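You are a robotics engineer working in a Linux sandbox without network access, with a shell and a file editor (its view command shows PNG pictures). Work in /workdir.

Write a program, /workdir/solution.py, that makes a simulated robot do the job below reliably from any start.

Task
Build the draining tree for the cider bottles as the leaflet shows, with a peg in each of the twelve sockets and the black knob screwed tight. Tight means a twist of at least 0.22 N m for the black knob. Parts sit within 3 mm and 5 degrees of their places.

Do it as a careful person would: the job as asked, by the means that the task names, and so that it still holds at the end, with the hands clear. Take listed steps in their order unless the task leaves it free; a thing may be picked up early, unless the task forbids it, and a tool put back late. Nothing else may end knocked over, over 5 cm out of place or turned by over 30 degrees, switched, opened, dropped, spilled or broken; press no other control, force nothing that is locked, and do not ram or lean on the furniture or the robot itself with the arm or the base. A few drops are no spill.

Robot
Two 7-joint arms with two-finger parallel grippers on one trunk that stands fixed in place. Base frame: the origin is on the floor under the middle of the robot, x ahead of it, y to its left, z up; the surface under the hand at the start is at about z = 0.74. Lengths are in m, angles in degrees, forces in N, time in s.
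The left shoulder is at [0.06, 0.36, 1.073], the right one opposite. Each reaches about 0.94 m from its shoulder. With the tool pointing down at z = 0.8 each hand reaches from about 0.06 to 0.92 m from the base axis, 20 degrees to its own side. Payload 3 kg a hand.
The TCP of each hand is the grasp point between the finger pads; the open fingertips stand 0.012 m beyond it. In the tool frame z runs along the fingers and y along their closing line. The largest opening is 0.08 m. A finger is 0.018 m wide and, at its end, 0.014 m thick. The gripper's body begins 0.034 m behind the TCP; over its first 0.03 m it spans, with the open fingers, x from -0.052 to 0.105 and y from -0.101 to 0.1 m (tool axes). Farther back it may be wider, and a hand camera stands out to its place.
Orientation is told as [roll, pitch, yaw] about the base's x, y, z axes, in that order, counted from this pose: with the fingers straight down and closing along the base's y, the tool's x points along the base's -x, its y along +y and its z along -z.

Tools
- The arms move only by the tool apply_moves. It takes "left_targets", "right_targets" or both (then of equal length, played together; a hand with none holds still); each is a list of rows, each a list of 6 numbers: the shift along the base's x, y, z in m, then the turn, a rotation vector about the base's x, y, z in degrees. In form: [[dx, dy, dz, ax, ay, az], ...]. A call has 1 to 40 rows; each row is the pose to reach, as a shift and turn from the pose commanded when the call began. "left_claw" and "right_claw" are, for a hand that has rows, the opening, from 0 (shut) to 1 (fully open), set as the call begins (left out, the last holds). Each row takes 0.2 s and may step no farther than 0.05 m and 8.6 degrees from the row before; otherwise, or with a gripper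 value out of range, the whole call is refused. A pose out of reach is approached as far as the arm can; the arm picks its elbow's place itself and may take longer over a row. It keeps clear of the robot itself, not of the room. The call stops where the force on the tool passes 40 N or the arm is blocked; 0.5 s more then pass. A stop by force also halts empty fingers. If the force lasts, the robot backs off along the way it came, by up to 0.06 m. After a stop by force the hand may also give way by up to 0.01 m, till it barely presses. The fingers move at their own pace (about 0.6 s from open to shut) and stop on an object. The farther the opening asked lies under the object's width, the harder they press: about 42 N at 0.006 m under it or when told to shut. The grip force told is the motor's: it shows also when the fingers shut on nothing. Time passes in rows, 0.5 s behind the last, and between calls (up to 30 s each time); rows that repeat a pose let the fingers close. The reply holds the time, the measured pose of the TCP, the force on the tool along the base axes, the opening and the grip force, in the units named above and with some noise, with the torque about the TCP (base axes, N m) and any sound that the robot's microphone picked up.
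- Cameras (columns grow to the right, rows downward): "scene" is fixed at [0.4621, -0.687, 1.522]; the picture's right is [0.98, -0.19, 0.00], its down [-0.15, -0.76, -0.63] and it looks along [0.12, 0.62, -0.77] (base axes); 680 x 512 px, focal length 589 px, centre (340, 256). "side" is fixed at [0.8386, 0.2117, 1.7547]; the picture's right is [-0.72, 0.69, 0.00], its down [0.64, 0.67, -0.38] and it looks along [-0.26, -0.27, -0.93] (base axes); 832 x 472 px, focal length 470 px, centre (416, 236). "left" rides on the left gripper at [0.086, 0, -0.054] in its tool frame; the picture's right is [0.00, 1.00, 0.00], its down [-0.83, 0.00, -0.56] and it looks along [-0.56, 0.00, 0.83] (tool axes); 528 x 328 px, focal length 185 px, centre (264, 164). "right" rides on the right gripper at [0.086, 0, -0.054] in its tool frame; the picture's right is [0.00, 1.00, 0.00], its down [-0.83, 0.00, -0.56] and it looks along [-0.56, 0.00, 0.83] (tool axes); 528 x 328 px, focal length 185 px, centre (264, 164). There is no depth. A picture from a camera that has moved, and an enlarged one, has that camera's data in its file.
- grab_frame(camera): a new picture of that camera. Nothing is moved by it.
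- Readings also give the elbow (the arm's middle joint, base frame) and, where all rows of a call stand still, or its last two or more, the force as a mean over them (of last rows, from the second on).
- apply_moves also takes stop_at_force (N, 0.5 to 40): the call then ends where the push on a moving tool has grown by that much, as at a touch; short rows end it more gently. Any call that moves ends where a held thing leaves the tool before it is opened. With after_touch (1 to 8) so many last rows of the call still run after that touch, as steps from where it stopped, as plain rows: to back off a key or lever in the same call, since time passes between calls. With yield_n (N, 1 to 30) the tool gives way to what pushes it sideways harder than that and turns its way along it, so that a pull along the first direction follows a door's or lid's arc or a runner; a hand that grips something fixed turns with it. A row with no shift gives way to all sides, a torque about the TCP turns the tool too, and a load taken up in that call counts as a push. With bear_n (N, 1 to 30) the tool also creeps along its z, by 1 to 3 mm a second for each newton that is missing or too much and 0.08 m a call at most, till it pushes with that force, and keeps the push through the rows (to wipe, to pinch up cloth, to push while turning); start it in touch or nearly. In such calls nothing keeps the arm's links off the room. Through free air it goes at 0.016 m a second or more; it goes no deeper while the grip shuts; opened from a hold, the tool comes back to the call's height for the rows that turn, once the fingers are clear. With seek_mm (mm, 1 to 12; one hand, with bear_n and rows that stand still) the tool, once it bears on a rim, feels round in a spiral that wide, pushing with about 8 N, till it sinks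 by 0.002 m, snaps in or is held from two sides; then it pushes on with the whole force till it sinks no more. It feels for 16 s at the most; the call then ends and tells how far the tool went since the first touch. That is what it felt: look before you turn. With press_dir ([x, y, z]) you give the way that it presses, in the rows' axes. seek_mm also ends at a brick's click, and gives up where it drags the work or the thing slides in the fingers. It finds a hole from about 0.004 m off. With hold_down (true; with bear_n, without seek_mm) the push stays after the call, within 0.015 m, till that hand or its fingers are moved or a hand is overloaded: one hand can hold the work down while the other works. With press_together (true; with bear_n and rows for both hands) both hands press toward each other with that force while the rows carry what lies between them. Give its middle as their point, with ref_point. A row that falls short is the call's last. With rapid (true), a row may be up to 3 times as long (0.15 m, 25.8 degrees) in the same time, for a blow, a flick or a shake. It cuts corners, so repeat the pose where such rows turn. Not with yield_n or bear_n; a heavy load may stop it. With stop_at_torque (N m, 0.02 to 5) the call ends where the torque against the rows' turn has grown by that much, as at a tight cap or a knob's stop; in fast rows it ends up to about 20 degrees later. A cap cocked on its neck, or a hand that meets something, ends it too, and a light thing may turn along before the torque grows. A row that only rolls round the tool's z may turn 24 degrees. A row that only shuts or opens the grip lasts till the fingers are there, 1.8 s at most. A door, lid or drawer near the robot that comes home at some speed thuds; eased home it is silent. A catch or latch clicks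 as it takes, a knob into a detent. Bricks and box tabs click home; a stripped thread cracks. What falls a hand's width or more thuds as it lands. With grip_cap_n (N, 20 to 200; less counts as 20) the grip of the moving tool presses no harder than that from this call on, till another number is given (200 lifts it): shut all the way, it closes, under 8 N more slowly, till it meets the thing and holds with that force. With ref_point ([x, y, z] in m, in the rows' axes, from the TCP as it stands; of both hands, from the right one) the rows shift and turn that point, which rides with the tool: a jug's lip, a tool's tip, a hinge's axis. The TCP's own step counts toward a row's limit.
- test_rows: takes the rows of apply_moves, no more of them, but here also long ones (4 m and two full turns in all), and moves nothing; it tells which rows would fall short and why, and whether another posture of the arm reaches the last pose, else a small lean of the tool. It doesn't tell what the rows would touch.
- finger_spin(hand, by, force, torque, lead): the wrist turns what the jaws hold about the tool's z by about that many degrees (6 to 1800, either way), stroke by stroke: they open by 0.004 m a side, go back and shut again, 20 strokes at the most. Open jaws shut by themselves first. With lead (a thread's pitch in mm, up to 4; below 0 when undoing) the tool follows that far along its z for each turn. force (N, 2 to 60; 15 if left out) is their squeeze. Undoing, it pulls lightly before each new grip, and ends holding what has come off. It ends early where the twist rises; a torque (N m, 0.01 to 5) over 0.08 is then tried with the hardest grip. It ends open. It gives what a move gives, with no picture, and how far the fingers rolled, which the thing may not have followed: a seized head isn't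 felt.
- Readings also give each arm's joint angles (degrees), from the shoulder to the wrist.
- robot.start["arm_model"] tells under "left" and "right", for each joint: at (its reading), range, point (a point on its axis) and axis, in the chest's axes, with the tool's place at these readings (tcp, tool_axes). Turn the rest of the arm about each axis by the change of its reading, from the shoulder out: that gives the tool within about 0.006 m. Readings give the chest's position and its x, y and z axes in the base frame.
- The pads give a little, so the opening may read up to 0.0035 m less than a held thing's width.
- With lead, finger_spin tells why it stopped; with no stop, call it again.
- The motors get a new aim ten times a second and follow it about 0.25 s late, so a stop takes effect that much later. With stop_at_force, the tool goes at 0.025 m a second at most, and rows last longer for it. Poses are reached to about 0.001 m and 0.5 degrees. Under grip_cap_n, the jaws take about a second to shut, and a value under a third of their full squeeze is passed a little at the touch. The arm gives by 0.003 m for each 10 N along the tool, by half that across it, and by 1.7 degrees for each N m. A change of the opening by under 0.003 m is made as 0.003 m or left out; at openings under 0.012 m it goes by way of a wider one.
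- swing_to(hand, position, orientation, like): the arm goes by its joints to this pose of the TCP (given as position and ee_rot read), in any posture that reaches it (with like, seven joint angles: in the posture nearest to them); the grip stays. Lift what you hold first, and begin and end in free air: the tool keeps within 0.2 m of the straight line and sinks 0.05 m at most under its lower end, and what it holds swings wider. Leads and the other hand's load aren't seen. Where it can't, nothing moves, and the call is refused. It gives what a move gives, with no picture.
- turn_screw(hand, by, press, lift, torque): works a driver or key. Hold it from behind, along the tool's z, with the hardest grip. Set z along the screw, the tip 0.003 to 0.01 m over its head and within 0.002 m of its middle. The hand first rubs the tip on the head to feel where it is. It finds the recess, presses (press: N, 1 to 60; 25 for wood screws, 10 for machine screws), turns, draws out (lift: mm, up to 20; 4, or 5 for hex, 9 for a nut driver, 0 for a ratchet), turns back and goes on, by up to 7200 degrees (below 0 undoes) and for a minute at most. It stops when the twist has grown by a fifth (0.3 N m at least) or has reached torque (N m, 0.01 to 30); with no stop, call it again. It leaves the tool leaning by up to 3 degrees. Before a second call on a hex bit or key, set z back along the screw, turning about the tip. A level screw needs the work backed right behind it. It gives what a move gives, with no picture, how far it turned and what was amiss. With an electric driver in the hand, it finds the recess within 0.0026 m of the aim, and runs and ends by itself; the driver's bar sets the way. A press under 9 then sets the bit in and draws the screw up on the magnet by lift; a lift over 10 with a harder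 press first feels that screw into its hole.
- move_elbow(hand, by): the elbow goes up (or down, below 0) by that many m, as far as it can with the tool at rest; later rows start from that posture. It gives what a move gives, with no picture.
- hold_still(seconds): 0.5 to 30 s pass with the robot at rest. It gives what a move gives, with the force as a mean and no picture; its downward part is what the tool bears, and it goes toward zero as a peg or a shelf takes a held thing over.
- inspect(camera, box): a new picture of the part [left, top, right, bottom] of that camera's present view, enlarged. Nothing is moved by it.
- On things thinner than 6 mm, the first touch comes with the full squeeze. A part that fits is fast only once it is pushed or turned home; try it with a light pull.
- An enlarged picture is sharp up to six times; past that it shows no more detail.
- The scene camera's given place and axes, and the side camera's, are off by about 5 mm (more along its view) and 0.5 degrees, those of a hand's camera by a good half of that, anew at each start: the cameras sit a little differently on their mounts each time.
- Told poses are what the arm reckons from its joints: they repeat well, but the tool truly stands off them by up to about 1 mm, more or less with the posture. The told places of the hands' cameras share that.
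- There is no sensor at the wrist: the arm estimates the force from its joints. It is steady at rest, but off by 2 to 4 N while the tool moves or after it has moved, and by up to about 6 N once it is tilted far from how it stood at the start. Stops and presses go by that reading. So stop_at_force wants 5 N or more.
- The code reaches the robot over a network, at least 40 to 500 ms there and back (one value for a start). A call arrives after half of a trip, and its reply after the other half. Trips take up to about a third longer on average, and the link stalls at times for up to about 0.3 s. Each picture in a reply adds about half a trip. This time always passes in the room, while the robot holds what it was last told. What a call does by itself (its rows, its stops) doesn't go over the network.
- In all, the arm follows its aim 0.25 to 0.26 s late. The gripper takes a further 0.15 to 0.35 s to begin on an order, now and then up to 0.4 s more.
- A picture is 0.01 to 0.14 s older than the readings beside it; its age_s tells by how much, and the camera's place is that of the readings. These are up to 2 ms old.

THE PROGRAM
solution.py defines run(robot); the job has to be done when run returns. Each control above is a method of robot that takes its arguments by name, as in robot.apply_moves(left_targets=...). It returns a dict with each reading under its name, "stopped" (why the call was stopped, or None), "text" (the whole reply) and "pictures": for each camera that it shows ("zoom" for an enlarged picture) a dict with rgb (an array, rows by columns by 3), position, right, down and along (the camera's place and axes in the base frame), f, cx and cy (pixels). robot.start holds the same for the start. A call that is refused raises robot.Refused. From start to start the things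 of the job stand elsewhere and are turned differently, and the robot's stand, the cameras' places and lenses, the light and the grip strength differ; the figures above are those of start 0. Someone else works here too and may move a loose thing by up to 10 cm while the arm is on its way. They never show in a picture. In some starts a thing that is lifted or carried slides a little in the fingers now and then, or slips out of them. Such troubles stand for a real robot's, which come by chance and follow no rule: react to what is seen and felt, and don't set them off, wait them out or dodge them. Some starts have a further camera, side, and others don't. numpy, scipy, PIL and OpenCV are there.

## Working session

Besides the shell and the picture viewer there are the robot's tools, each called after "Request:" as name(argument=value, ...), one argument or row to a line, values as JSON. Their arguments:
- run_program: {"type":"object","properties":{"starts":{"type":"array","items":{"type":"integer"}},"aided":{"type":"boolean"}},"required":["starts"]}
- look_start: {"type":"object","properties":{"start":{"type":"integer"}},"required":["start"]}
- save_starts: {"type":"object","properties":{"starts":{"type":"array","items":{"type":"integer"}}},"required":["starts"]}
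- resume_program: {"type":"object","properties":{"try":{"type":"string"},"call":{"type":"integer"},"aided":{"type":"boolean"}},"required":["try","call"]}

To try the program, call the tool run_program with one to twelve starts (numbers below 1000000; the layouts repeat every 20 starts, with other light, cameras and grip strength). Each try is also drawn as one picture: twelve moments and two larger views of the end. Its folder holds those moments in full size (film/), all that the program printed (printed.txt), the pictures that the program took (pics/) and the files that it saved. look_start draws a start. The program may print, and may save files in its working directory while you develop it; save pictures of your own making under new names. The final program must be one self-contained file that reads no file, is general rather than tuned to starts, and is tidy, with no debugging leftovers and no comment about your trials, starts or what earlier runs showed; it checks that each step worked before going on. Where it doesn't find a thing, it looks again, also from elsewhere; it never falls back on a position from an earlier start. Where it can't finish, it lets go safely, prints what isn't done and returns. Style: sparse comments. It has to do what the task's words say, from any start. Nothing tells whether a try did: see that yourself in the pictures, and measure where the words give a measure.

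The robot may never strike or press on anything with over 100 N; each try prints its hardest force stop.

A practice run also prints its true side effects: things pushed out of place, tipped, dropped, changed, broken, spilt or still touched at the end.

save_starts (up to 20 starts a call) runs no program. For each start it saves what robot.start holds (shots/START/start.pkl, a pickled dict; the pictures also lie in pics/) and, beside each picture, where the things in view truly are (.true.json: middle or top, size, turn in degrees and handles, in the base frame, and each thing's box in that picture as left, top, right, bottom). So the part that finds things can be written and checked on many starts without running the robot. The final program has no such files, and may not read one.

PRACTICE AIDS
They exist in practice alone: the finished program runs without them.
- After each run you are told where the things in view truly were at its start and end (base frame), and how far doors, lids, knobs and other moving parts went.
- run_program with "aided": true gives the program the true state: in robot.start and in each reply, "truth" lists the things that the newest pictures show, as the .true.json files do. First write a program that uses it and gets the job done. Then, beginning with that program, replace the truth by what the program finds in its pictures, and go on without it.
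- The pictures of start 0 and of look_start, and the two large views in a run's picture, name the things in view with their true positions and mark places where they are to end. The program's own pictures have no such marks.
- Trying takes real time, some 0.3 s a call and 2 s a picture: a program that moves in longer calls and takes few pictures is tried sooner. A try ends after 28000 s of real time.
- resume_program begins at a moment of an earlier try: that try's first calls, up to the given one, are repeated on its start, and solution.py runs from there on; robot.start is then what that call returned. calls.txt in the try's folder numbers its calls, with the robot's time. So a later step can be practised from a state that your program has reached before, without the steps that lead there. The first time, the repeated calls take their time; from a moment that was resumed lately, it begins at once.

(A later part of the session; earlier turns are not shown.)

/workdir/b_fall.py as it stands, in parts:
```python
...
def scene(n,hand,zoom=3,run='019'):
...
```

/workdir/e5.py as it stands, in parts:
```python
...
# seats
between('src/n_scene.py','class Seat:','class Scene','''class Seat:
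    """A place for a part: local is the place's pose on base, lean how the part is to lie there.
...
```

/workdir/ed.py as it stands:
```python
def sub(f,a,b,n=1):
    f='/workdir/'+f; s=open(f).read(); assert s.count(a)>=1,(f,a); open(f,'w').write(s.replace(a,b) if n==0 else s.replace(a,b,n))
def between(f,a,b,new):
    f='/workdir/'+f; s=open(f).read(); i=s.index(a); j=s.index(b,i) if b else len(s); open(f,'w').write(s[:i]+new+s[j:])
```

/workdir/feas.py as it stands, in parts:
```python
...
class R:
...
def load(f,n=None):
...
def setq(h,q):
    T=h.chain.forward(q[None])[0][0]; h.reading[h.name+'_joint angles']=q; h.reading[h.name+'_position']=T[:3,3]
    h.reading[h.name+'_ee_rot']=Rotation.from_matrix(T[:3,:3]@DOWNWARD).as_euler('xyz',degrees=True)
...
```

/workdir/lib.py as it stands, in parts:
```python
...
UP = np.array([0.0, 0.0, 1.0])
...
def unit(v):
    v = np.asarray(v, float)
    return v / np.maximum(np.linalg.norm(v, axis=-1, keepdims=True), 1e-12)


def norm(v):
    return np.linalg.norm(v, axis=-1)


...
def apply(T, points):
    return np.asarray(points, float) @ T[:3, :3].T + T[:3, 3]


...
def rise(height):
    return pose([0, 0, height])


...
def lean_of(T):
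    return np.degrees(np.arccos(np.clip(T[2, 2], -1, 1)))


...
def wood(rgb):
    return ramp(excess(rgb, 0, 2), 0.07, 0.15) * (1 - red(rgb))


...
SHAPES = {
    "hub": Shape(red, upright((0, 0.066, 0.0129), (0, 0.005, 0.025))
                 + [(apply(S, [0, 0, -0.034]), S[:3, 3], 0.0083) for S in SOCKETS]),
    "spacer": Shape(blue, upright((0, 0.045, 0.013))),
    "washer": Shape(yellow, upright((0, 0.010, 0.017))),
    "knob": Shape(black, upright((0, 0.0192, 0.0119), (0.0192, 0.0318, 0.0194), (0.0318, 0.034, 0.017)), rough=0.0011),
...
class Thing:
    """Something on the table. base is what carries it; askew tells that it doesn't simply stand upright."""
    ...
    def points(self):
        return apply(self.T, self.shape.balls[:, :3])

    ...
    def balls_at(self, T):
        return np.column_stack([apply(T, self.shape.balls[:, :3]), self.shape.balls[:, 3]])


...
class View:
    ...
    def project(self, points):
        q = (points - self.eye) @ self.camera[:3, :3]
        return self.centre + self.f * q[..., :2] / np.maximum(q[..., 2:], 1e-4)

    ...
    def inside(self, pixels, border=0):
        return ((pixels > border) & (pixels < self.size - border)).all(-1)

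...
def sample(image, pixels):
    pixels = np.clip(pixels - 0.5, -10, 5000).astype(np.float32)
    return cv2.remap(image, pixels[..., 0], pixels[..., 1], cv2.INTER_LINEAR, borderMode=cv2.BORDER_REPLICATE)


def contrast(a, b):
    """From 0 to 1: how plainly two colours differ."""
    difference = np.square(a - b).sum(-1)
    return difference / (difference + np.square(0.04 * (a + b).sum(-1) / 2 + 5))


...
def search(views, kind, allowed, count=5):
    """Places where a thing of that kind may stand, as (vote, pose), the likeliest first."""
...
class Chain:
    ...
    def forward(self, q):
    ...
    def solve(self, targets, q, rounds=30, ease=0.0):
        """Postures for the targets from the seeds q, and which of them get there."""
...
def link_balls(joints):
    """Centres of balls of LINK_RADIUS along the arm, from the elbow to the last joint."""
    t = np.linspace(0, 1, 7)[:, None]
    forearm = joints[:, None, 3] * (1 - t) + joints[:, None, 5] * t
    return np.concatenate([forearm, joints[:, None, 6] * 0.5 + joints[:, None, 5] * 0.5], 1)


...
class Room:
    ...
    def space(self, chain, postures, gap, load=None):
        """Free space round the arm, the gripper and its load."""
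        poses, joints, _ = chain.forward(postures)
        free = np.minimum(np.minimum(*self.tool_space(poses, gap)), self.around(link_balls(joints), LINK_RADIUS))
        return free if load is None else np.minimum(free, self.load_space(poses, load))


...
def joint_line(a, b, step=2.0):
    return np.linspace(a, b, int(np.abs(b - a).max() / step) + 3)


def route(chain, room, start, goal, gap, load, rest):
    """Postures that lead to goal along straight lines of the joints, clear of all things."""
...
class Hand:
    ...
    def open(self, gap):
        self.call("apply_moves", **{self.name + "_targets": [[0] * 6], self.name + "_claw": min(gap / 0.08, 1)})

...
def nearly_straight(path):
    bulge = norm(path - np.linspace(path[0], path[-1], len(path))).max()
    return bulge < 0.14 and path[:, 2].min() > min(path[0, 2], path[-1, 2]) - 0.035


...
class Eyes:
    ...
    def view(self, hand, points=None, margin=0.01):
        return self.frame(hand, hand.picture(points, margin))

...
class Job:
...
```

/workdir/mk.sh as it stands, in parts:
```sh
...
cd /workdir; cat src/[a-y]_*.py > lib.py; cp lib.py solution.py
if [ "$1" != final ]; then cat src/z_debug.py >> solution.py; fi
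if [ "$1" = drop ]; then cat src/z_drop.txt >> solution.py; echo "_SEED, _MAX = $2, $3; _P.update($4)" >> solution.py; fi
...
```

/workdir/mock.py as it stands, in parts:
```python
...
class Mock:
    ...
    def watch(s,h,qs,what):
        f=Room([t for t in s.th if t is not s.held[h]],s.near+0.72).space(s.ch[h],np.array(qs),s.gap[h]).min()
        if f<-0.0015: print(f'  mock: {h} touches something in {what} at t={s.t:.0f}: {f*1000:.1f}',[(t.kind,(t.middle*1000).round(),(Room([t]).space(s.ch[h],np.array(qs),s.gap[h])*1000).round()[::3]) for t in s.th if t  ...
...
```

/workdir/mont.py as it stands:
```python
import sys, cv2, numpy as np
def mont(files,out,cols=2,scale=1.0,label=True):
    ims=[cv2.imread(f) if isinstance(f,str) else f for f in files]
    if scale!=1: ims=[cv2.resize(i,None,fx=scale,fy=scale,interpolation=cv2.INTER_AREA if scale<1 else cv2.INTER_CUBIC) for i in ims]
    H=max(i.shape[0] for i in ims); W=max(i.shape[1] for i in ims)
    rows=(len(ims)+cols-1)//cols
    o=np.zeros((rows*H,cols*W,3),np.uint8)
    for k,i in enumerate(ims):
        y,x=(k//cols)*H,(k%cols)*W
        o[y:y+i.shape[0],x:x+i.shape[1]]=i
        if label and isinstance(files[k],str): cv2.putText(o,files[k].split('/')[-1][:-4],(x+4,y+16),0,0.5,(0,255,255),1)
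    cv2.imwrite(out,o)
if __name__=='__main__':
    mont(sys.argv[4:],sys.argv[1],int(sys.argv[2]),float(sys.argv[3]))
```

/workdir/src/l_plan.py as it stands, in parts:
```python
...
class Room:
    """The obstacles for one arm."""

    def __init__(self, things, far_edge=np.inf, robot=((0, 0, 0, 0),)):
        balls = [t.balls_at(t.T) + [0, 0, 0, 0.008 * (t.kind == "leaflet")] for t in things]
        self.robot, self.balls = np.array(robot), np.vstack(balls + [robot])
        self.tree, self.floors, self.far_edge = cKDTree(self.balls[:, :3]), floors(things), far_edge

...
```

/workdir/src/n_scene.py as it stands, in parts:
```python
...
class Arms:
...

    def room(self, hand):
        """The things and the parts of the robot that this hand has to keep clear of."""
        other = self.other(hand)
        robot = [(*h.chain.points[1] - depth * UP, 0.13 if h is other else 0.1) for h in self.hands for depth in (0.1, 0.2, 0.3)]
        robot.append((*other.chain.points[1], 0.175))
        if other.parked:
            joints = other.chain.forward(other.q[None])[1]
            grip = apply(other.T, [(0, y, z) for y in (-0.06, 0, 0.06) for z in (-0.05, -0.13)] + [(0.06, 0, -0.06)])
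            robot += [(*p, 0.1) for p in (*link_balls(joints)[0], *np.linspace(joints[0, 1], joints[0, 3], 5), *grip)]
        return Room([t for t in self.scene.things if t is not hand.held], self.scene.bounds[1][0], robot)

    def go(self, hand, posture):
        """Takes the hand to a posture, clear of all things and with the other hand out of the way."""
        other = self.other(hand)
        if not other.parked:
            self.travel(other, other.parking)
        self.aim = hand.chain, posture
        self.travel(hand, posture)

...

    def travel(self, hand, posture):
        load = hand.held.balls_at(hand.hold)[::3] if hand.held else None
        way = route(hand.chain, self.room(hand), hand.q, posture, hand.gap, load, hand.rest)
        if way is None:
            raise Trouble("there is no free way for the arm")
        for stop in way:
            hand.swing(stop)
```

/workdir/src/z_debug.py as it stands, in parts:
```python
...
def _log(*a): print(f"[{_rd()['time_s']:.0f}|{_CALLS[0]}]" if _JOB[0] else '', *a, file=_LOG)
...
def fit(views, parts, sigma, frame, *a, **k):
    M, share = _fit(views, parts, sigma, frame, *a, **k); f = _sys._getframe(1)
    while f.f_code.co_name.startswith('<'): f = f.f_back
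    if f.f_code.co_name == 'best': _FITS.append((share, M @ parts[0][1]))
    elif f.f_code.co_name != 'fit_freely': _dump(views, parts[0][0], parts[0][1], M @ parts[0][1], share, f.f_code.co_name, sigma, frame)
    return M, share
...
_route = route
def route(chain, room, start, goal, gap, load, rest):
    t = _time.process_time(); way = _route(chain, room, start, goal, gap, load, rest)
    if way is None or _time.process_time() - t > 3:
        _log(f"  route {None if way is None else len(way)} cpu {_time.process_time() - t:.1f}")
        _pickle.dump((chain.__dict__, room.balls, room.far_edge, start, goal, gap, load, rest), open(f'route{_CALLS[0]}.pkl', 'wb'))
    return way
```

```bash
cd /workdir && grep -n -B14 -A6 'force on the tool passed' runs/026_start45/log.txt | sed 's/  */ /g' | cut -c1-210; sed -n 160,172p runs/026_start45/calls.txt | cut -c1-420
```

```text
75-[214|146] feed left -0.7 F[1.3, 1.1, -1.2] cpu 0.0
76-[217|149] fit#44 settle hub share 0.86 d[ 0.7 0.2 -0. ] r[-0. 0.1 0.3] at[455.6 111.2 770. ] L0
77-[217|149] fit#45 seated peg share 0.89 d[-0.4 -0.4 0. ] r[-0.1 2.7 0. ] at[439.4 101.8 779.9] L38
78-[217|149] plan peg to hub right cost 1.17 tilt 0 lean 0 h 88 w 10 at[ 450.6 -152.5 744. ] q[ 24. 1. 4. 148. -0. 30. 11.] cpu 1.8
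79-[229|156] fit#46 settle block share 0.80 d[-0.2 0.3 0. ] r[ 0. -0.1 0. ] at[ 428.3 -147.3 740. ] L0
80-[232|158] grip gap 0.0092
81-[238|162] fit#47 measure_hold peg share 0.95 d[1. 0.1 0.6] r[ 0. -0.5 0. ] at[410.4 136.3 824.5] L35
82-[238|162] fit#48 settle hub share 0.91 d[ 0.6 -0.4 -0. ] r[-0. -0. -0.3] at[456.4 112.7 770. ] L0
83-[238|162] bring last 0 q[ 59. 26. 9. 111. -48. 59. 8.] gap 0.0092 cpu 0.5
84-[240|165] right apply_moves stopped in row 5 (right hand): the force on the tool changed by as much as p[395.6 146. 851.3] gap 0.0092
85-[243|165] feed left 0.5 F[-0.7, -1.0, 1.7] cpu 0.0
86-[246|168] fit#49 settle hub share 0.87 d[ 0.1 0.4 -0. ] r[ 0. -0. -0.5] at[456.3 111.5 770. ] L0
87-[246|168] fit#50 seated peg share 0.66 d[0.2 0. 0.1] r[ 0.6 1.6 -0. ] at[439.1 120.3 779.6] L37
88-[246|168] plan spacer to dish left cost 3.46 tilt 0 lean 0 h 39 w 26 at[559. 305.9 740. ] q[ 6. 9. 0. 137. -0. 34. -24.] cpu 1.2
89:[246|169] right swing_to stopped (right hand): the force on the tool passed its limit at 40 N (the r p[421.4 115.2 919.2] gap 0.023
90-[248|169] pick: TROUBLE the arm didn't get where it was sent
91-[256|174] fit#51 measure_rod rod share 0.94 d[-0.5 0.2 0.6] r[ 0.1 0. -0. ] at[455.5 112.1 740.6] L0
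92-[256|174] plan spacer to dish left cost 3.96 tilt 0 lean 0 h 39 w 26 at[559. 305.9 740. ] q[ 6. 9. 0. 137. -0. 34. -24.] cpu 1.0
93-[268|181] fit#52 settle spacer share 0.99 d[ 0.5 -0.9 -0. ] r[ 0. -0.1 0. ] at[557.5 304.9 740. ] L0
94-[270|183] grip gap 0.0255
95-[276|187] fit#53 measure_hold spacer share 0.98 d[ 0.9 0.1 -0.3] r[ 0.1 -0.7 0. ] at[457.3 110.8 997.2] L1
160 235.7 s swing_to
161 237.9 s swing_to
162 238.0 s inspect
163 239.3 s apply_moves
164 240.4 s apply_moves
165 243.0 s apply_moves
166 244.3 s apply_moves
167 245.5 s apply_moves
168 245.7 s inspect
169 248.4 s swing_to
170 250.5 s swing_to
171 252.7 s swing_to
172 252.8 s inspect
```

```bash
cd /workdir && grep -n -B3 -A24 'SLID peg \[ 0.1 -0.  *11.5' runs/026_start47/log.txt | sed 's/  */ /g' | cut -c1-170; grep -B1 SLID runs/026_start53/log.txt | cut -c1-120
```

```text
55-[154|110] fit#32 settle block share 0.55 d[-0.2 -0.9 0. ] r[-0. 0. -0.2] at[435.6 208.9 740. ] L0
56-[157|112] grip gap 0.0092
57-[163|116] fit#33 measure_hold peg share 0.81 d[ -0.5 -0.1 -11.5] r[-0.1 0.2 0. ] at[539.7 -81.4 815.2] L35
58:[163|116] SLID peg [ 0.1 -0. 11.5] [ 0.1 0.2 -0. ] n9 0.73 0.73 0.72 0.72 0.81 0.76 0.70 0.74 0.72
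59-[163|116] fit#34 settle hub share 0.88 d[-0.5 -0.2 -0. ] r[-0. -0. 0.2] at[538.8 -39.3 770. ] L0
60-[164|118] fit#35 measure_hold peg share 0.71 d[ 0.2 -0. 0.4] r[-0. -0.1 -0. ] at[543.2 -90.2 825. ] L35
61-[164|118] fit#36 settle hub share 0.88 d[ 0.1 0.4 -0. ] r[-0. -0. -0.2] at[538.6 -38.9 770. ] L0
62-[164|118] bring last 0 q[ 16. 12. 1. 132. 56. 42. -2.] gap 0.0092 cpu 1.0
63-[169|121] feed left -11.2 F[-1.7, 1.0, 1.2] cpu 0.0
64-[170|122] advance: TROUBLE the peg has missed its place
65-[174|125] fit#37 measure_hold peg share 0.83 d[ -1.4 -0.1 -24.8] r[-0. 0.4 0. ] at[458.9 256.7 770.6] L0
66-[174|125] SLID peg [ 0.8 -0.1 24.8] [ 0. 0.4 -0. ] n9 0.73 0.72 0.59 0.61 0.62 0.69 0.70 0.75 0.83
67-[174|125] fit#38 settle block share 0.80 d[0.5 0.4 0. ] r[ 0. -0. -0.1] at[436. 208.5 740. ] L0
68-[176|127] fit#39 measure_hold peg share 0.67 d[-0.5 0.1 -3.1] r[0. 0.2 0. ] at[459.8 256.3 791.9] L0
69-[176|127] SLID peg [ 0.1 -0. 3.1] [-0. 0.2 0. ] n9 0.58 0.67 0.61 0.59 0.59 0.65 0.65 0.59 0.66
70-[176|127] fit#40 settle block share 0.82 d[-0.2 -0.2 0. ] r[ 0. -0. 0.] at[435.8 208.7 740. ] L0
71-[176|127] bring last 0 q[55. 42. 2. 78. -2. 59. 43.] gap 0.0092 cpu 1.1
72-[180|130] feed left -11.6 F[-0.9, 0.3, 1.7] cpu 0.0
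73-[182|131] bring: TROUBLE the peg can't be brought to its place in this grip
74-[186|134] fit#41 measure_hold peg share 0.52 d[0.8 0. 0.2] r[-0. -0.4 -0. ] at[ 582.6 -249.5 800.7] L0
75-[186|134] bring last 0 q[ 12. 9. -1. 130. 0. 40. 27.] gap 0.0092 cpu 0.5
76-[191|137] feed left -11.2 F[-0.7, 0.2, 2.8] cpu 0.0
77-[194|140] fit#42 seated peg share 0.93 d[0.3 0.8 0.2] r[ 0.3 0.5 -0. ] at[ 581.9 -251.7 740.2] L1
78-[194|140] set_down cpu 1.7
79-[194|140] plan peg to hub right cost 0.62 tilt 0 lean 0 h 88 w 10 at[ 444.4 -269.1 744. ] q[ 11. -6. 2. 157. 0. 28. 37.] cpu 0.9
80-[198|145] fit#43 settle block share 0.87 d[-0.9 -0.6 0. ] r[ 0. -0. 0.1] at[ 421.4 -272.4 740. ] L0
81-[200|147] grip gap 0.0092
82-[205|150] fit#44 measure_hold peg share 0.78 d[ 1.1 -0.1 0.1] r[-0.1 -0.5 -0. ] at[541.7 -89.9 823.9] L35
[162|114]   fit#33 measure_hold peg share 0.86 d[ 2.5 -0.  -3.1] r[-0.1 -1.2 -0. ] at[495.2  69.  823.1] L35
[162|114] SLID peg [-0.7  0.1  3.1] [ 0.1 -1.2  0. ] n9 0.78 0.86 0.70 0.72 0.66 0.62 0.60 0.68 0.72
--
[560|275]   fit#72 measure_hold peg share 0.86 d[ -0.2  -0.3 -13.1] r[-0.2 -0.2 -0. ] at[532.5 120.1 924.9] L35
[560|275] SLID peg [ 0.5 -0.  13.1] [ 0.2 -0.2  0. ] n9 0.75 0.62 0.61 0.62 0.86 0.75 0.75 0.57 0.69
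--
[649|345]   fit#94 measure_hold peg share 0.92 d[ 2.8 -0.3 -8.6] r[-0.2 -1.2 -0. ] at[466.8 156.4 930.4] L36
[649|345] SLID peg [-5.1  0.   7. ] [ 0.2 -1.2  0.1] n9 0.83 0.84 0.87 0.92 0.69 0.69 0.71 0.65 0.66
```

```bash
cd /workdir && python3 mont.py v1.png 3 1 runs/026_start47/fit033.jpg runs/026_start47/fit035.jpg runs/026_start47/fit037.jpg runs/026_start53/fit033.jpg runs/026_start53/fit072.jpg runs/026_start53/fit094.jpg; ls runs/026_start45/ | grep -v '^fit' | head -20; ls runs/026_start45/pics | tail -3; ls runs/026_start45/film
```

```text
calls.txt
film
film.png
log.txt
pics
printed.txt
solution.py
397_zoom.png
403_zoom.json
403_zoom.png
00_0s.png
01_27s.png
02_48s.png
03_82s.png
04_106s.png
05_136s.png
06_184s.png
07_233s.png
08_290s.png
09_422s.png
10_595s.png
11_701s.png
```

View /workdir/v1.png

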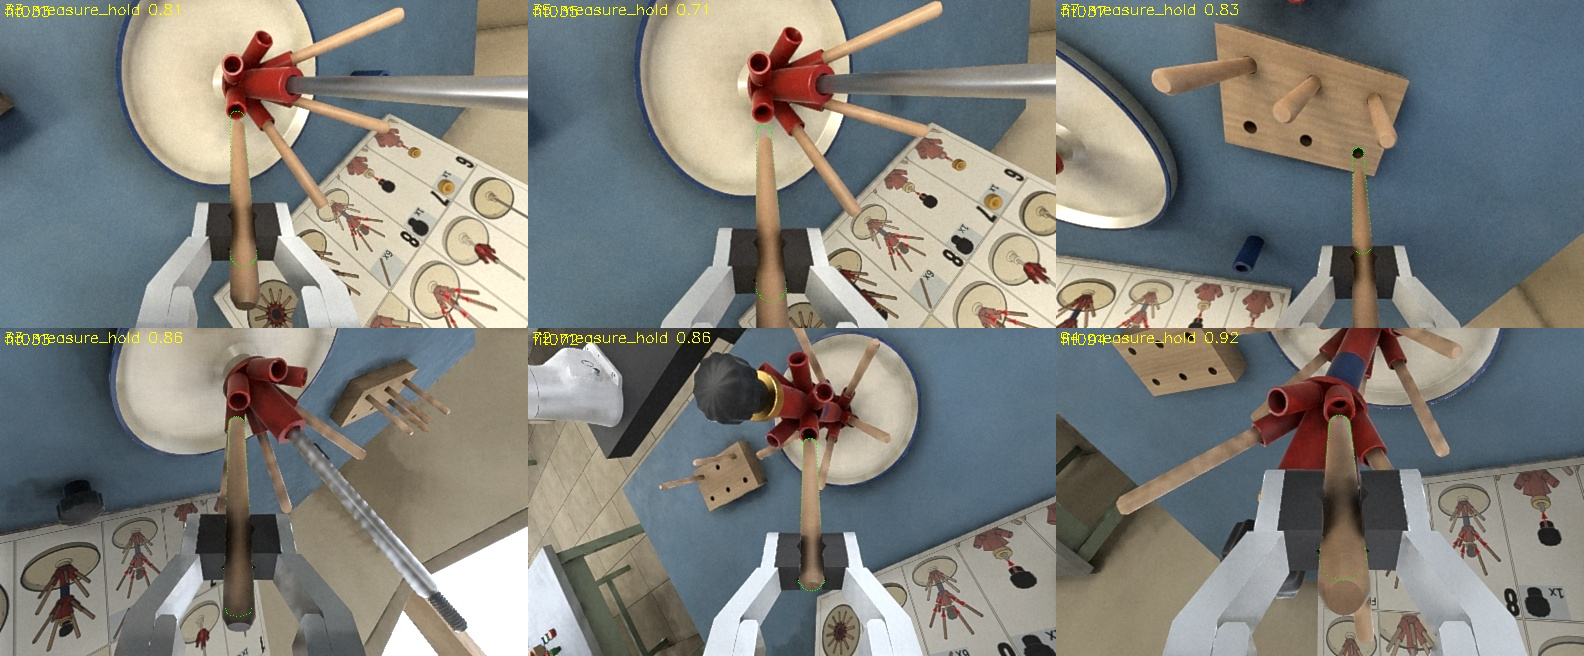

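```bash
cd /workdir && cat t19.py | head -40; cat b_hold2.py | head -30; cat t16.out | tail -2; ls runs | sed 's/_.*//' | uniq -c | tail -12; grep -l 'measure_hold peg' runs/*/log.txt | wc -l;  grep -h 'SLID' runs/0{19,2?}*/log.txt | cut -c1-70 | sed 's/  */ /g' | head -50
```

```text
from t18 import *
for who,name,sig in (('settle','hub',[0.003,0.003,1e-6,0.2,0.2,5]),('locate','peg',None),('locate','hub',None),('measure_hold','hub',None),('measure_hold','spacer',None),('measure_rod','rod',None)):
    C=list(cases('runs/02[05]_*',who,name))[:70]
    for b in (1e-6,0.5,1.0):
        L.EDGE_BIAS=b; E=[]
        for c in C:
            sh=SHAPES[name]; T=c['Ts'][0]
            if who=='measure_hold': M,s=fit(c['views'],[(sh,T)],[0.0015,0.0004,0.0015,0.3,1.5,0.3],c['frame'])
            elif who=='locate': M,s=fit(c['views'],[(sh,T)],LOOSELY,pose(apply(T,sh.middle)))
            else: M,s=fit(c['views'],[(sh,T)],c['sigma'],c['frame'])
            p=apply(M@T,[0,0,0.033] if name=='hub' else [0,0,0.116] if name=='rod' else sh.middle); t=c['truth'] if name!='rod' else c['truth']+apply(c['T'],[0,0,0.116])-apply(c['T'],sh.middle)
            E.append([s,norm(p-t)*1000])
        print(who,name,len(C),b,np.percentile(E,[10,50,90],axis=0).T.ravel())
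from bench import *
import lib as L
I=[i for i in index() if i[1]=='measure_hold' and i[2]=='peg']
D=[load(i[0]) for i in I]
S=np.arange(0,21,4)
for L.GNC in (0,0.5,1):
    M=[]
    for d in D:
        sh=SHAPES['peg']; row=[]
        for s in S:
            T0=d['T']@rise(-s/1000); m,share=L.fit(d['views'],[(sh,T0)],[0.002,0.0004,0.002,0.3,1.5,0.3],d['frame']); x=inv(d['T'])@m@T0; row.append((share,x[2,3]*-1000,norm(x[:2,3])*1000))
        M.append(row)
    M=np.array(M); best=M[np.arange(len(M)),M[:,:,0].argmax(1),1]
    print(L.GNC,M[:,:,0].mean(0),'\n margin pct',np.percentile(M[:-1,:2,0].max(1)-M[:-1,2:,0].max(1),[0,2,5,25,50]),'lat',np.percentile(M[:,0,2],[50,90,100]),'conv',np.percentile(abs(M[:,1,1]-M[:,0,1]),[50,90]),'\n',np.sort(best).round(1)[[0,1,2,3,5,50,-6,-4,-3,-2,-1]],M[-1].T)
knob:180:dish {'none': 16, 3: 4} [0, 1, 2, 3, 4, 5, 6, 7, 8, 9, 11, 13, 15, 17, 18, 19] 152s
knob:180:table {3: 17, 'pinch': 2, 'none': 1} [4] 71s
      1 015
      6 016
      1 017
     10 018
      8 019
      6 020
     10 021
      1 022
      1 023
      1 024
     10 025
     10 026
55
[139|79] SLID peg [-0.7 -0. 17.8] [ 0. -0.6 0. ] n9 0.67 0.69 0.65 
[299|179] SLID spacer [-2.7 0.1 3.3] [-0. -1.5 -0. ] n9 0.70 0.83 0
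[601|263] SLID peg [-0.1 -0.1 3.1] [-0. -1.2 0. ] n9 0.78 0.85 0.71
[226|147] SLID peg [-1. 0.1 15. ] [ 0. -1.2 -0. ] n9 0.73 0.69 0.66
[70|39] SLID hub [ 0.9 -0.1 -2.9] [-0.1 0.1 -0.1] n9 0.75 0.61 0.31 0
[202|108] SLID peg [-3.5 -0.2 -0.2] [ 0. 0.1 -0.2] n9 0.47 0.84 0.84
[118|65] SLID hub [-7.8 -0.2 7.9] [ 0. -16.5 0. ] n134 0.39 0.19 
[1059|521] SLID peg [ 0. -0.2 8.1] [0.1 0. 0. ] n9 0.74 0.82 0.84 0
[156|112] SLID peg [-0.3 -0.1 15. ] [-0.1 -0.8 -0. ] n9 0.67 0.69 0.82
[355|200] SLID peg [4.4 0.1 3.1] [-0. -0.7 0. ] n9 0.57 0.61 0.68 0.
[467|311] SLID knob [-1.1 -0.1 3.9] [ 0.1 0.5 -0. ] n9 0.76 0.98 0.9
[744|388] SLID peg [-0.4 0.3 13.9] [-0. 0.2 0. ] n9 0.56 0.56 0.75
[776|410] SLID peg [ 0.6 -0. 12.9] [-0.1 0.1 -0. ] n9 0.52 0.43 0.56
[68|38] SLID hub [ 2.5 -0.1 0.9] [-0.1 -1.2 -0. ] n9 0.82 0.83 0.56 0
[163|116] SLID peg [ 0.1 -0. 11.5] [ 0.1 0.2 -0. ] n9 0.73 0.73 0.72
[174|125] SLID peg [ 0.8 -0.1 24.8] [ 0. 0.4 -0. ] n9 0.73 0.72 0.59
[176|127] SLID peg [ 0.1 -0. 3.1] [-0. 0.2 0. ] n9 0.58 0.67 0.61
[390|280] SLID knob [-1.1 -0. 5.4] [0. 0.2 0. ] n9 0.50 0.93 0.93 0
[518|242] SLID peg [ 0.9 0.1 18.1] [-0. 0.9 0. ] n9 0.67 0.66 0.60
[162|114] SLID peg [-0.7 0.1 3.1] [ 0.1 -1.2 0. ] n9 0.78 0.86 0.70
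[560|275] SLID peg [ 0.5 -0. 13.1] [ 0.2 -0.2 0. ] n9 0.75 0.62 0.61
[649|345] SLID peg [-5.1 0. 7. ] [ 0.2 -1.2 0.1] n9 0.83 0.84 0.87
```

```bash
cd /workdir && grep -c . runs/026_start45/calls.txt; ls runs/026_start45/pics | grep json | sed -n '60,200p' | tr '\n' ' ' | head -c 600; grep -l 'swing_to stopped' runs/*/log.txt; grep -h 'posture off' runs/02*/log.txt | sed 's/  */ /g' | cut -c1-150 | head
```

```text
362
225_zoom.json 229_left.json 231_zoom.json 236_zoom.json 243_zoom.json 247_right.json 249_zoom.json 256_zoom.json 262_zoom.json 267_right.json 269_zoom.json 275_zoom.json 287_zoom.json 291_right.json 293_zoom.json 299_zoom.json 305_zoom.json 310_right.json 312_zoom.json 318_zoom.json 324_zoom.json 332_left.json 334_zoom.json 340_zoom.json 346_zoom.json 350_left.json 352_zoom.json 358_zoom.json 364_zoom.json 371_right.json 373_zoom.json 379_zoom.json 385_zoom.json 389_right.json 391_zoom.json 397_zoom.json 403_zoom.json runs/018_start43/log.txt
runs/020_start43/log.txt
runs/026_start45/log.txt
```

```bash
cd /workdir && cat feas.py | head -40; cat bench.py | head -20; cat runs/026_start45/pics/225_zoom.json | head -c 600; echo; ls runs/026_start45/pics | grep json | sed -n '1,60p' | tail -22| tr '\n' ' '; grep -h -B2 -A1 'swing_to stopped' runs/018_start43/log.txt runs/020_start43/log.txt | sed 's/  */ /g' | cut -c1-200
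```

```text
import sys,pickle,numpy as np, lib as L
from lib import *
class R:
    Refused=Exception
    def __init__(s,n): s.start=pickle.load(open(f'/workdir/shots/{n}/start.pkl','rb'))
def load(f,n=None):
    d=pickle.load(open(f,'rb')); import re
    n=int(re.search(r'start(\d+)',f).group(1))%20 if n is None else n
    job=Job(R(n)); S=job.scene; S.bounds=d['bounds']
    for k,T,b,a,l in d['all']:
        t=Thing(k,T); t.askew,t.lost=a,l; S.all.append(t)
    for t,x in zip(S.all,d['all']): t.base=S.all[x[2]] if x[2] is not None else None
    S.dish=next(t for t in S.all if t.kind=='dish'); S.rod=next(t for t in S.all if t.kind=='rod')
    for h,q in zip(job.hands,d['q']): setq(h,q)
    b,*r=d['seat']; return job,S.all[d['part']],Seat(S.all[b],*r)
def setq(h,q):
    T=h.chain.forward(q[None])[0][0]; h.reading[h.name+'_joint angles']=q; h.reading[h.name+'_position']=T[:3,3]
    h.reading[h.name+'_ee_rot']=Rotation.from_matrix(T[:3,:3]@DOWNWARD).as_euler('xyz',degrees=True)
def show(p):
    if p is None: return 'NONE'
    G=inv(p.way.T)@p.way.stroke[-1]; return f"{p.hand.name} cost {p.cost:.1f} tilt {180-lean_of(G):.0f} lean {180-lean_of(p.way.stroke[-1]):.0f} h {G[2,3]*1000:.0f} w {p.grip.width*1000:.0f}"
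def first(job,part,goal):
    for i,(c,s) in enumerate(job.options([part],goal)):
        p=job.plan(c,s)
        if p: return ('pinch' if not s else i),p
    return 'none',None
def layout(n,move={}):
    lay=pickle.load(open(f'/workdir/lay/{n}.pkl','rb')); job=Job(R(n)); S=job.scene; S.bounds=(np.array([lay['near'],-0.6]),np.array([lay['near']+0.72,0.7]))
    for k,T in lay['things']:
        if k=='leaflet': S.all.append(Thing(k,T)); continue
        t=S.add(k); S.shift(t,pose([*move.get(k,(0,0)),0])@T); t.lost=False
    for h in job.hands: setq(h,h.parking)
    return job
def put(job,kind,yaw=0):
    S=job.scene; t=S.loose(kind)[0]; t.T=pose(S.dish.T[:3,3]+UP*(BOSS_TOP+sum(HEIGHTS[x.kind] for x in S.stack)))@spin(yaw); t.base=S.dish; S.stack.append(t); return t
def fill(job,hub,ks):
    for k in ks: p=job.scene.loose('peg')[0]; p.T=hub.T@SOCKETS[k]@rise(-0.03); p.base=hub
def sock(hub,k): return Seat(hub,SOCKETS[k]@rise(-0.03),0.03,0.018)
import pickle,glob,sys,time,importlib
import lib as L
from lib import *
np.set_printoptions(precision=2,suppress=True,linewidth=200)
def load(f):
    vs,names,Ts,sigma,frame,a,M,share,who=pickle.load(open(f,'rb'))
    views=[]
    for v in vs:
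        v=dict(v,rgb=cv2.imdecode(v['rgb'],1))
        views.append(View(v,v['camera'],1.0,[Thing(k,T) if isinstance(k,str) else Body(gripper(k),T) for k,T in v['blockers']]))
    return dict(views=views,names=names,Ts=Ts,sigma=sigma,frame=frame,M=M,share=share,who=who,f=f,T=M@Ts[0])
def index(pat='runs/018_*'):
    import re
    out=[]
    for d in sorted(glob.glob(pat)):
        for m in re.finditer(r'fit#(\d+) (\w+) (\S+) share ([\d.]+)',open(d+'/log.txt').read()): out.append((f'{d}/fit{int(m[1]):03d}.pkl',m[2],m[3],float(m[4])))
    return out
def draw(view,parts,text='',scale=1):
    im=np.clip(view.rgb,0,255)[:,:,::-1].astype(np.uint8).copy()
    for k,(sh,T) in enumerate(parts):
{"position": [0.3948, 0.1706, 1.091], "right": [0.7041, 0.7101, -0.0049], "down": [0.5908, -0.582, 0.5587], "along": [0.3938, -0.3963, -0.8294], "f": 934.0, "cx": 248.9, "cy": 378.5, "age_s": 0.088}
119_left.json 121_zoom.json 128_zoom.json 135_zoom.json 139_left.json 141_zoom.json 149_zoom.json 156_zoom.json 161_left.json 163_zoom.json 170_zoom.json 176_zoom.json 182_right.json 184_zoom.json 191_zoom.json 198_zoom.json 202_zoom.json 204_zoom.json 210_left.json 212_zoom.json 219_zoom.json 225_zoom.json [133|96] fit#18 settle block share 0.78 d[ 0.5 -0.3 0. ] r[-0.1 -0.1 -0.1] at[398.2 -97.3 740. ]
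[137|98] grip gap 0.0092
[140|100] left swing_to stopped (left hand): the held thing left the tool; the commanded pose is no ['heard: thud'] p[598. -12.9 886.7] gap 0.0
[140|100] posture off [31.9 43.3 2.4 79. 2.4 78.7 54.7] [24.55856590748673, 57.88518522315789, -0.04967250759879313, 52.23780951147062, -0.08602810583863285, 104.94535980624468, 44.677261840405194]
--
[45|32] fit#12 settle hub share 0.87 d[-0.3 -0.2 0. ] r[-0. -0. -0.4] at[542.5 389.5 740. ] L0 truth[ 0.5 -1.5 -0. ] dyaw -0.8
[48|34] grip gap 0.0252
[50|36] left swing_to stopped (left hand): the held thing left the tool; the commanded pose is no ['heard: thud'] p[ 586.9 242.6 1006.1] gap 0.0
[53|37] bring: TROUBLE the hub has slipped out of the fingers
```

```bash
cd /workdir && export OMP_NUM_THREADS=1 OPENBLAS_NUM_THREADS=1 && cat > t20.py <<'E'
from feas import *
import bench
d=bench.load('runs/026_start45/fit050.pkl'); v=d['views'][0]
job=Job(R(5)); S=job.scene; S.bounds=(np.array([0.25,-0.6]),np.array([1.0,0.7]))
S.all=[b for b in v.blockers if isinstance(b,Thing)]+[Thing('peg',d['T'])]
G=v.blockers[0].T; h=job.hands[1]; setq(job.hands[0],job.hands[0].parking)
q,ok=h.chain.solve(G[None],[[59,26,9,111,-48,59,8]],20); q=q[0]; setq(h,q); h.reading['right_finger_gap']=0.023
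print('start',G[:3,3],q,ok)
room=job.arms.room(h); way=route(h.chain,room,q,h.parking,0.023,None,h.rest)
print(way, h.parking)
a=q
for w in way:
    line=joint_line(a,w); P=h.chain.forward(line)[0]; print(np.column_stack([P[:,:3,3]*1000,room.space(h.chain,line,0.023)*1000])[:12].round(1), len(line), nearly_straight(P[:,:3,3])); a=w
    break
E
python3 t20.py
```

```text
start [0.37 0.16 0.9 ] [ 59.2   26.87   9.25 110.11 -47.66  59.12   7.73] [ True]
[[ 13.25 -10.49  -3.16 116.29 -23.15  83.86   1.21]
 [-42.58 -41.55  -6.5  143.04  -4.41  78.36 -16.59]] [-42.58 -41.55  -6.5  143.04  -4.41  78.36 -16.59]
[[ 368.2  160.   895.9   20.4]
 [ 390.4  144.2  909.5   16.3]
 [ 411.5  127.3  923.    12.7]
 [ 431.4  109.3  936.4   -6. ]
 [ 450.    90.4  949.7    1.5]
 [ 467.3   70.5  962.8    8.3]
 [ 483.3   49.9  975.7   20.3]
 [ 498.    28.5  988.4   30. ]
 [ 511.2    6.5 1001.    30. ]
 [ 523.1  -15.9 1013.3   30. ]
 [ 533.5  -38.8 1025.4   30. ]
 [ 542.5  -62.1 1037.4   30. ]] 25 True
```

```bash
cd /workdir && export OMP_NUM_THREADS=1 OPENBLAS_NUM_THREADS=1 && cat >> t20.py <<'E'
for step in (4,0.8):
    line=joint_line(q,way[0],step); print((room.space(h.chain,line,0.023)*1000)[:16].round(1))
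print(room.space(h.chain,np.array([q,h.parking,h.rest]),0.023))
E
python3 t20.py | tail -4; grep -n 'def passable' -A8 lib.py
```

```text
 [ 542.5  -62.1 1037.4   30. ]] 25 True
[20.4 16.3 -3.1 14.3 30.  30.  30.  30.  30.  30.  30.  30.  30.  30. ]
[20.4 17.9 16.3 18.1 21.7 11.9  2.6 -4.9 -5.3 -3.7  2.7  6.3  7.5 11.2 16.3 21.6]
[0.02 0.03 0.03]
874:    def passable(i, j, step):
875-        """Where start or goal are tighter than the clearance, the space has to grow on the way from them."""
876-        line = joint_line(stops[i], stops[j], step)
877-        gain = growth * np.linspace(0, np.abs(stops[j] - stops[i]).max(), len(line))
878-        needed = np.minimum(clearance, np.minimum(tight[i] + gain, tight[j] + gain[::-1]))
879-        return (room.space(chain, line, gap, load) > needed).all()
880-
881-    stops = [start, goal, rest]
882-    for q in (start, goal):
```

```bash
cd /workdir && export OMP_NUM_THREADS=1 OPENBLAS_NUM_THREADS=1 && cat >> t20.py <<'E'
sp=room.space
def space(c,l,g,ld=None):
    r=sp(c,l,g,ld); print(len(l),l[0].round(),l[-1].round(),(r.min()*1000).round(1)); return r
room.space=space
route(h.chain,room,q,h.parking,0.023,None,h.rest)
E
python3 t20.py | tail -8; sed -n 881,905p lib.py
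```

```text
130 [ 59.  27.   9. 110. -48.  59.   8.] [-43. -42.  -7. 143.  -4.  78. -17.] -6.0
13 [ 59.  27.   9. 110. -48.  59.   8.] [ 16.  -3. -12. 121. -28.  78.   4.] -4.0
17 [ 16.  -3. -12. 121. -28.  78.   4.] [-43. -42.  -7. 143.  -4.  78. -17.] 30.0
57 [ 59.  27.   9. 110. -48.  59.   8.] [ 16.  -3. -12. 121. -28.  78.   4.] -6.0
14 [ 59.  27.   9. 110. -48.  59.   8.] [ 13. -10.  -3. 116. -23.  84.   1.] -3.1
16 [ 13. -10.  -3. 116. -23.  84.   1.] [-43. -42.  -7. 143.  -4.  78. -17.] 30.0
60 [ 59.  27.   9. 110. -48.  59.   8.] [ 13. -10.  -3. 116. -23.  84.   1.] -5.3
72 [ 13. -10.  -3. 116. -23.  84.   1.] [-43. -42.  -7. 143.  -4.  78. -17.] 30.0
    stops = [start, goal, rest]
    for q in (start, goal):
        rungs = ladder(chain, q, UP)
        stops += rungs + ladder(chain, q, -chain.forward(q[None])[0][0, :3, 2])[:3]
        stops += [np.append(r[:6], goal[6] if q is start else start[6]) for r in rungs[2::2]]
    scatter = np.random.default_rng(0).normal(0, 15, (16, 7))
    stops = np.vstack([stops, np.linspace(start, goal, 16) * 0.7 + 0.3 * rest + scatter])
    stops = np.clip(stops, chain.low, chain.high)
    space = room.space(chain, stops, gap, load)
    tight = np.append(0.9 * space[:2] - 0.001, np.full(len(stops) - 2, np.inf))
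    for clearance, growth in ((0.022, 0.0007), (0.014, 0.0003), (0.007, 0)):
        usable, checked = np.append([True, True], space[2:] > clearance), set()
        costs = (np.abs(stops[:, None] - stops).max(2) + 40) * np.outer(usable, usable)
        while (previous := dijkstra(costs, indices=0, return_predecessors=True)[1])[1] >= 0:
            way = [1]
            while way[0] != 0:
                way.insert(0, previous[way[0]])
            for step, leg in [(step, leg) for step in (4, 0.8) for leg in zip(way, way[1:])]:
                if (step, leg) not in checked and not passable(*leg, step):
                    costs[leg] = 0
                    break
                checked.add((step, leg))
            else:
                return stops[way[1:]]
    return None
```

```bash
cd /workdir && export OMP_NUM_THREADS=1 OPENBLAS_NUM_THREADS=1 && sed -i 's/print(len(l),l\[0\].round(),l\[-1\].round(),(r.min()\*1000).round(1))/print(len(l),l[0].round(),l[-1].round(),(r.min()*1000).round(1),r[:2]*1000,r.argmin())/' t20.py && python3 t20.py | grep -A30 '^ *[0-9][0-9] \[' | cut -c1-150 | head -30
```

```text
39 [ 59.  27.   9. 110. -48.  59.   8.] [-49. -52.   5. 107.   3.  71. -10.] -64.4 [-10.37  30.  ] 10
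28 [ 59.  27.   9. 110. -48.  59.   8.] [-43. -42.  -7. 143.  -4.  78. -17.] -4.0 [20.42 15.33] 2
130 [ 59.  27.   9. 110. -48.  59.   8.] [-43. -42.  -7. 143.  -4.  78. -17.] -6.0 [20.42 17.18] 9
13 [ 59.  27.   9. 110. -48.  59.   8.] [ 16.  -3. -12. 121. -28.  78.   4.] -4.0 [20.42  9.01] 2
17 [ 16.  -3. -12. 121. -28.  78.   4.] [-43. -42.  -7. 143.  -4.  78. -17.] 30.0 [30. 30.] 0
57 [ 59.  27.   9. 110. -48.  59.   8.] [ 16.  -3. -12. 121. -28.  78.   4.] -6.0 [20.42 15.61] 7
14 [ 59.  27.   9. 110. -48.  59.   8.] [ 13. -10.  -3. 116. -23.  84.   1.] -3.1 [20.42 16.26] 2
16 [ 13. -10.  -3. 116. -23.  84.   1.] [-43. -42.  -7. 143.  -4.  78. -17.] 30.0 [30. 30.] 0
60 [ 59.  27.   9. 110. -48.  59.   8.] [ 13. -10.  -3. 116. -23.  84.   1.] -5.3 [20.42 17.9 ] 8
72 [ 13. -10.  -3. 116. -23.  84.   1.] [-43. -42.  -7. 143.  -4.  78. -17.] 30.0 [30. 30.] 0
```

```bash
cd /workdir && export OMP_NUM_THREADS=1 OPENBLAS_NUM_THREADS=1 && cp -r src src_v4 && python3 - <<'E'
from ed import *
f='src/l_plan.py'
between(f,'def route(','    stops = [start, goal, rest]','''def route(chain, space, start, goal, rest):
    """Postures that lead to goal along straight lines of the joints. space tells the room left by each kind of obstacle."""
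    def passable(i, j, step):
        """Where start or goal are tighter than the clearance, the space has to grow on the way from them."""
        line = joint_line(stops[i], stops[j], step)
        gain = growth * np.linspace([0], [np.abs(stops[j] - stops[i]).max()], len(line))
        return (space(line) > np.minimum(clearance, np.minimum(tight[i] + gain, tight[j] + gain[::-1]))).all()

''')
print(open(f).read().split('def route(')[1][:900])
E
cat ed.py
```

```text
chain, space, start, goal, rest):
    """Postures that lead to goal along straight lines of the joints. space tells the room left by each kind of obstacle."""
    def passable(i, j, step):
        """Where start or goal are tighter than the clearance, the space has to grow on the way from them."""
        line = joint_line(stops[i], stops[j], step)
        gain = growth * np.linspace([0], [np.abs(stops[j] - stops[i]).max()], len(line))
        return (space(line) > np.minimum(clearance, np.minimum(tight[i] + gain, tight[j] + gain[::-1]))).all()

    stops = [start, goal, rest]
    for q in (start, goal):
        rungs = ladder(chain, q, UP)
        stops += rungs + ladder(chain, q, -chain.forward(q[None])[0][0, :3, 2])[:3]
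        stops += [np.append(r[:6], goal[6] if q is start else start[6]) for r in rungs[2::2]]
    scatter = np.random.default_rng(0).normal(0, 15, (16, 7))
    stops =
def sub(f,a,b,n=1):
    f='/workdir/'+f; s=open(f).read(); assert s.count(a)>=1,(f,a); open(f,'w').write(s.replace(a,b) if n==0 else s.replace(a,b,n))
def between(f,a,b,new):
    f='/workdir/'+f; s=open(f).read(); i=s.index(a); j=s.index(b,i) if b else len(s); open(f,'w').write(s[:i]+new+s[j:])
```

```bash
cd /workdir && export OMP_NUM_THREADS=1 OPENBLAS_NUM_THREADS=1 && python3 - <<'E'
from ed import *
f='src/l_plan.py'
sub(f,'''    """Postures that lead to goal along straight lines of the joints. space tells the room left by each kind of obstacle."""
''','''    """Postures that lead to goal along straight lines of the joints. space has a column for each group of obstacles."""
''')
sub(f,'''    space = room.space(chain, stops, gap, load)
    tight = np.append(0.9 * space[:2] - 0.001, np.full(len(stops) - 2, np.inf))
''','''    free = space(stops)
    tight = np.vstack([0.9 * free[:2] - 0.001, np.full_like(free[2:], np.inf)])
''')
sub(f,"np.append([True, True], space[2:] > clearance), set()","np.append([True, True], free[2:].min(1) > clearance), set()")
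f='src/n_scene.py'
between(f,'    def room(self, hand):','    def go(self','''    def obstacles(self, hand):
        """The things that this hand has to keep clear of, and balls that stand for the rest of the robot."""
        other = self.other(hand)
        robot = [(*h.chain.points[1] - depth * UP, 0.13 if h is other else 0.1)
                 for h in self.hands for depth in (0.1, 0.2, 0.3)] + [(*other.chain.points[1], 0.175)]
        if other.parked:
            joints = other.chain.forward(other.q[None])[1]
            grip = apply(other.T, [(0, y, z) for y in (-0.06, 0, 0.06) for z in (-0.05, -0.13)] + [(0.06, 0, -0.06)])
            robot += [(*p, 0.1) for p in (*link_balls(joints)[0], *np.linspace(joints[0, 1], joints[0, 3], 5), *grip)]
        return [t for t in self.scene.things if t is not hand.held], robot

    def room(self, hand):
        return Room(*self.obstacles(hand), self.scene.bounds[1][0])

''')
between(f,'    def travel(self','        if way is None','''    def travel(self, hand, posture):
        def space(postures):
            return np.column_stack([room.space(hand.chain, postures, hand.gap, load) for room in rooms])

        things, robot = self.obstacles(hand)
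        rooms = Room(things, far_edge=self.scene.bounds[1][0]), Room([], robot)
        load = hand.held.balls_at(hand.hold)[::3] if hand.held else None
        way = route(hand.chain, space, hand.q, posture, hand.rest)
''')
sub('src/l_plan.py','def __init__(self, things, far_edge=np.inf, robot=((0, 0, 0, 0),)):','def __init__(self, things, robot=((0, 0, 0, 0),), far_edge=np.inf):')
f='src/z_debug.py'
between(f,'def route(chain',None,'''def route(chain, space, start, goal, rest):
    t = _time.process_time(); way = _route(chain, space, start, goal, rest)
    if way is None or _time.process_time() - t > 3: _log(f"  route {None if way is None else len(way)} cpu {_time.process_time() - t:.1f}", space(np.array([start, goal])) * 1000)
    return way
''')
sub('mock.py','s.near+0.72).space','far_edge=s.near+0.72).space')
E
./mk.sh && python3 - <<'E'
exec(open('/workdir/t20.py').read().split('room=job')[0])
h.swing=lambda w: (print(w.round(), job.arms.room(h).space(h.chain,joint_line(h.q,w,0.5),0.023).min(), Room(S.things).space(h.chain,joint_line(h.q,w,0.5),0.023).min()), setq(h,w))
job.arms.travel(h,h.parking)
E
cat > b_hold3.py <<'E'
from bench import *
import re
def cases():
    out=[]
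    for d in sorted(glob.glob('runs/019_*')+glob.glob('runs/02[0-9]_*')):
        t=open(d+'/log.txt').read()
        for m in re.finditer(r'fit#(\d+) measure_hold peg share ([\d.]+)',t):
            rest=t[m.end():]; f=re.search(r'feed left (-?[\d.]+)|measure_hold|TROUBLE',rest)
            out.append((f'{d}/fit{int(m[1]):03d}.pkl',float(f[1]) if f and f[1] else np.nan))
    return out
def slide(view,T):
    s=np.arange(-0.04,0.125,0.001); axis=T[:3,2]; P=T[:3,3]+s[:,None]*axis; across=unit(np.cross(axis,P-view.eye))
    a,b,c,d=(sample(view.smooth,view.project(P+k*across)[None])[0] for k in(-0.0068,-0.003,0.003,0.0068))
    e=wood((b+c)/2)*(contrast(a,b)+contrast(c,d))/2
    w=norm(np.gradient(view.project(P),axis=0))*view.inside(view.project(P))
    return s,e,w
if __name__=='__main__':
    C=cases(); R=[]
    for f,left in C:
        d=load(f); v=d['views'][0]; T0=d['Ts'][0]; H=inv(d['frame'])@T0
        old=-(inv(T0)@d['T'])[2,3]
        M,sh=fit([v],[(SHAPES['peg'],T0)],[0.0015,0.0004,0.0015,0.3,1.5,0.3],d['frame'])
        T=M@T0; T=T@rise(-(inv(T0)@T)[2,3])
        s,e,w=slide(v,T); R.append((f,left,old,inv(H)[2,3],lean_of(H),s,e,w))
    pickle.dump(R,open('hold3.pkl','wb')); print(len(R))
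E
timeout 550 python3 b_hold3.py; cat t16.out | tail -2
```

```text
start [0.37 0.16 0.9 ] [ 59.2   26.87   9.25 110.11 -47.66  59.12   7.73] [ True]
[ 43.   5.  16. 120. -41.  72.  25.] 0.020415188646956767 0.020415188646956767
[-43. -42.  -7. 143.  -4.  78. -17.] 0.03 0.03
knob:180:table {3: 17, 'pinch': 2, 'none': 1} [4] 71s
peg:90:dish {'pinch': 7, '0!': 3, 0: 2, 'none': 7, 'pinch!': 1} [4, 9, 12, 13, 14, 15, 16] 670sTraceback (most recent call last):
  File "/workdir/b_hold3.py", line 18, in <module>
    C=cases(); R=[]
  File "/workdir/b_hold3.py", line 6, in cases
    t=open(d+'/log.txt').read()
      ~~~~^^^^^^^^^^^^^^
FileNotFoundError: [Errno 2] No such file or directory: 'runs/022_start6/log.txt'
```

```bash
cd /workdir && export OMP_NUM_THREADS=1 OPENBLAS_NUM_THREADS=1 && sed -i "s#        t=open(d+'/log.txt').read()#        if not glob.glob(d+'/log.txt'): continue\n        t=open(d+'/log.txt').read()#" b_hold3.py && timeout 550 python3 b_hold3.py && cat > b_hold4.py <<'E'
import pickle,numpy as np
np.set_printoptions(precision=1,suppress=True,linewidth=200)
R=pickle.load(open('hold3.pkl','rb')); S=np.arange(-0.004,0.0305,0.001)
def est(s,e,w,th,p,ext):
    g=(e-th)*w**p; sc=np.array([g[(s>=-x-ext[0])&(s<=0.11-x+ext[1])].sum() for x in S]); return S[sc.argmax()],sc
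true=np.array([o+l/1000 if l==l and l>-10 else np.nan for f,l,o,*_ in R])
for th in(0.25,0.35,0.45):
  for p in(0,0.5,1):
    E=np.array([est(*r[5:],th,p,(0.003,0))[0] for r in R])-true; E=E[E==E]*1000
    print(th,p,len(E),np.percentile(E,[0,1,5,50,95,99,100]),(abs(E-np.median(E))>4).sum())
E=(np.array([r[2] for r in R])-true); E=E[E==E]*1000; print('old',np.percentile(E,[0,1,5,50,95,99,100]))
E
python3 b_hold4.py
```

```text
336
0.25 0 313 [-14.   -3.5  -2.2   0.1   4.2  14.8  21.2] 19
0.25 0.5 313 [-14.   -4.4  -3.5  -0.6   1.5   8.1  25.8] 9
0.25 1 313 [-14.   -4.6  -3.5  -0.7   1.3   6.5  25.8] 8
0.35 0 313 [-14.   -3.5  -2.2   0.1   4.2  14.8  21.2] 19
0.35 0.5 313 [-14.   -4.4  -3.5  -0.5   1.7   8.1  27.7] 9
0.35 1 313 [-14.   -4.5  -3.5  -0.7   1.5   7.4  25.8] 8
0.45 0 313 [-14.   -3.5  -2.2   0.1   4.2  14.8  21.2] 19
0.45 0.5 313 [-14.   -4.4  -3.5  -0.5   2.1   9.1  27.7] 11
0.45 1 313 [-14.   -4.5  -3.5  -0.6   1.6   8.7  26.8] 8
old [-14.   -1.9  -1.3  -0.1   1.    4.9   7.8]
```

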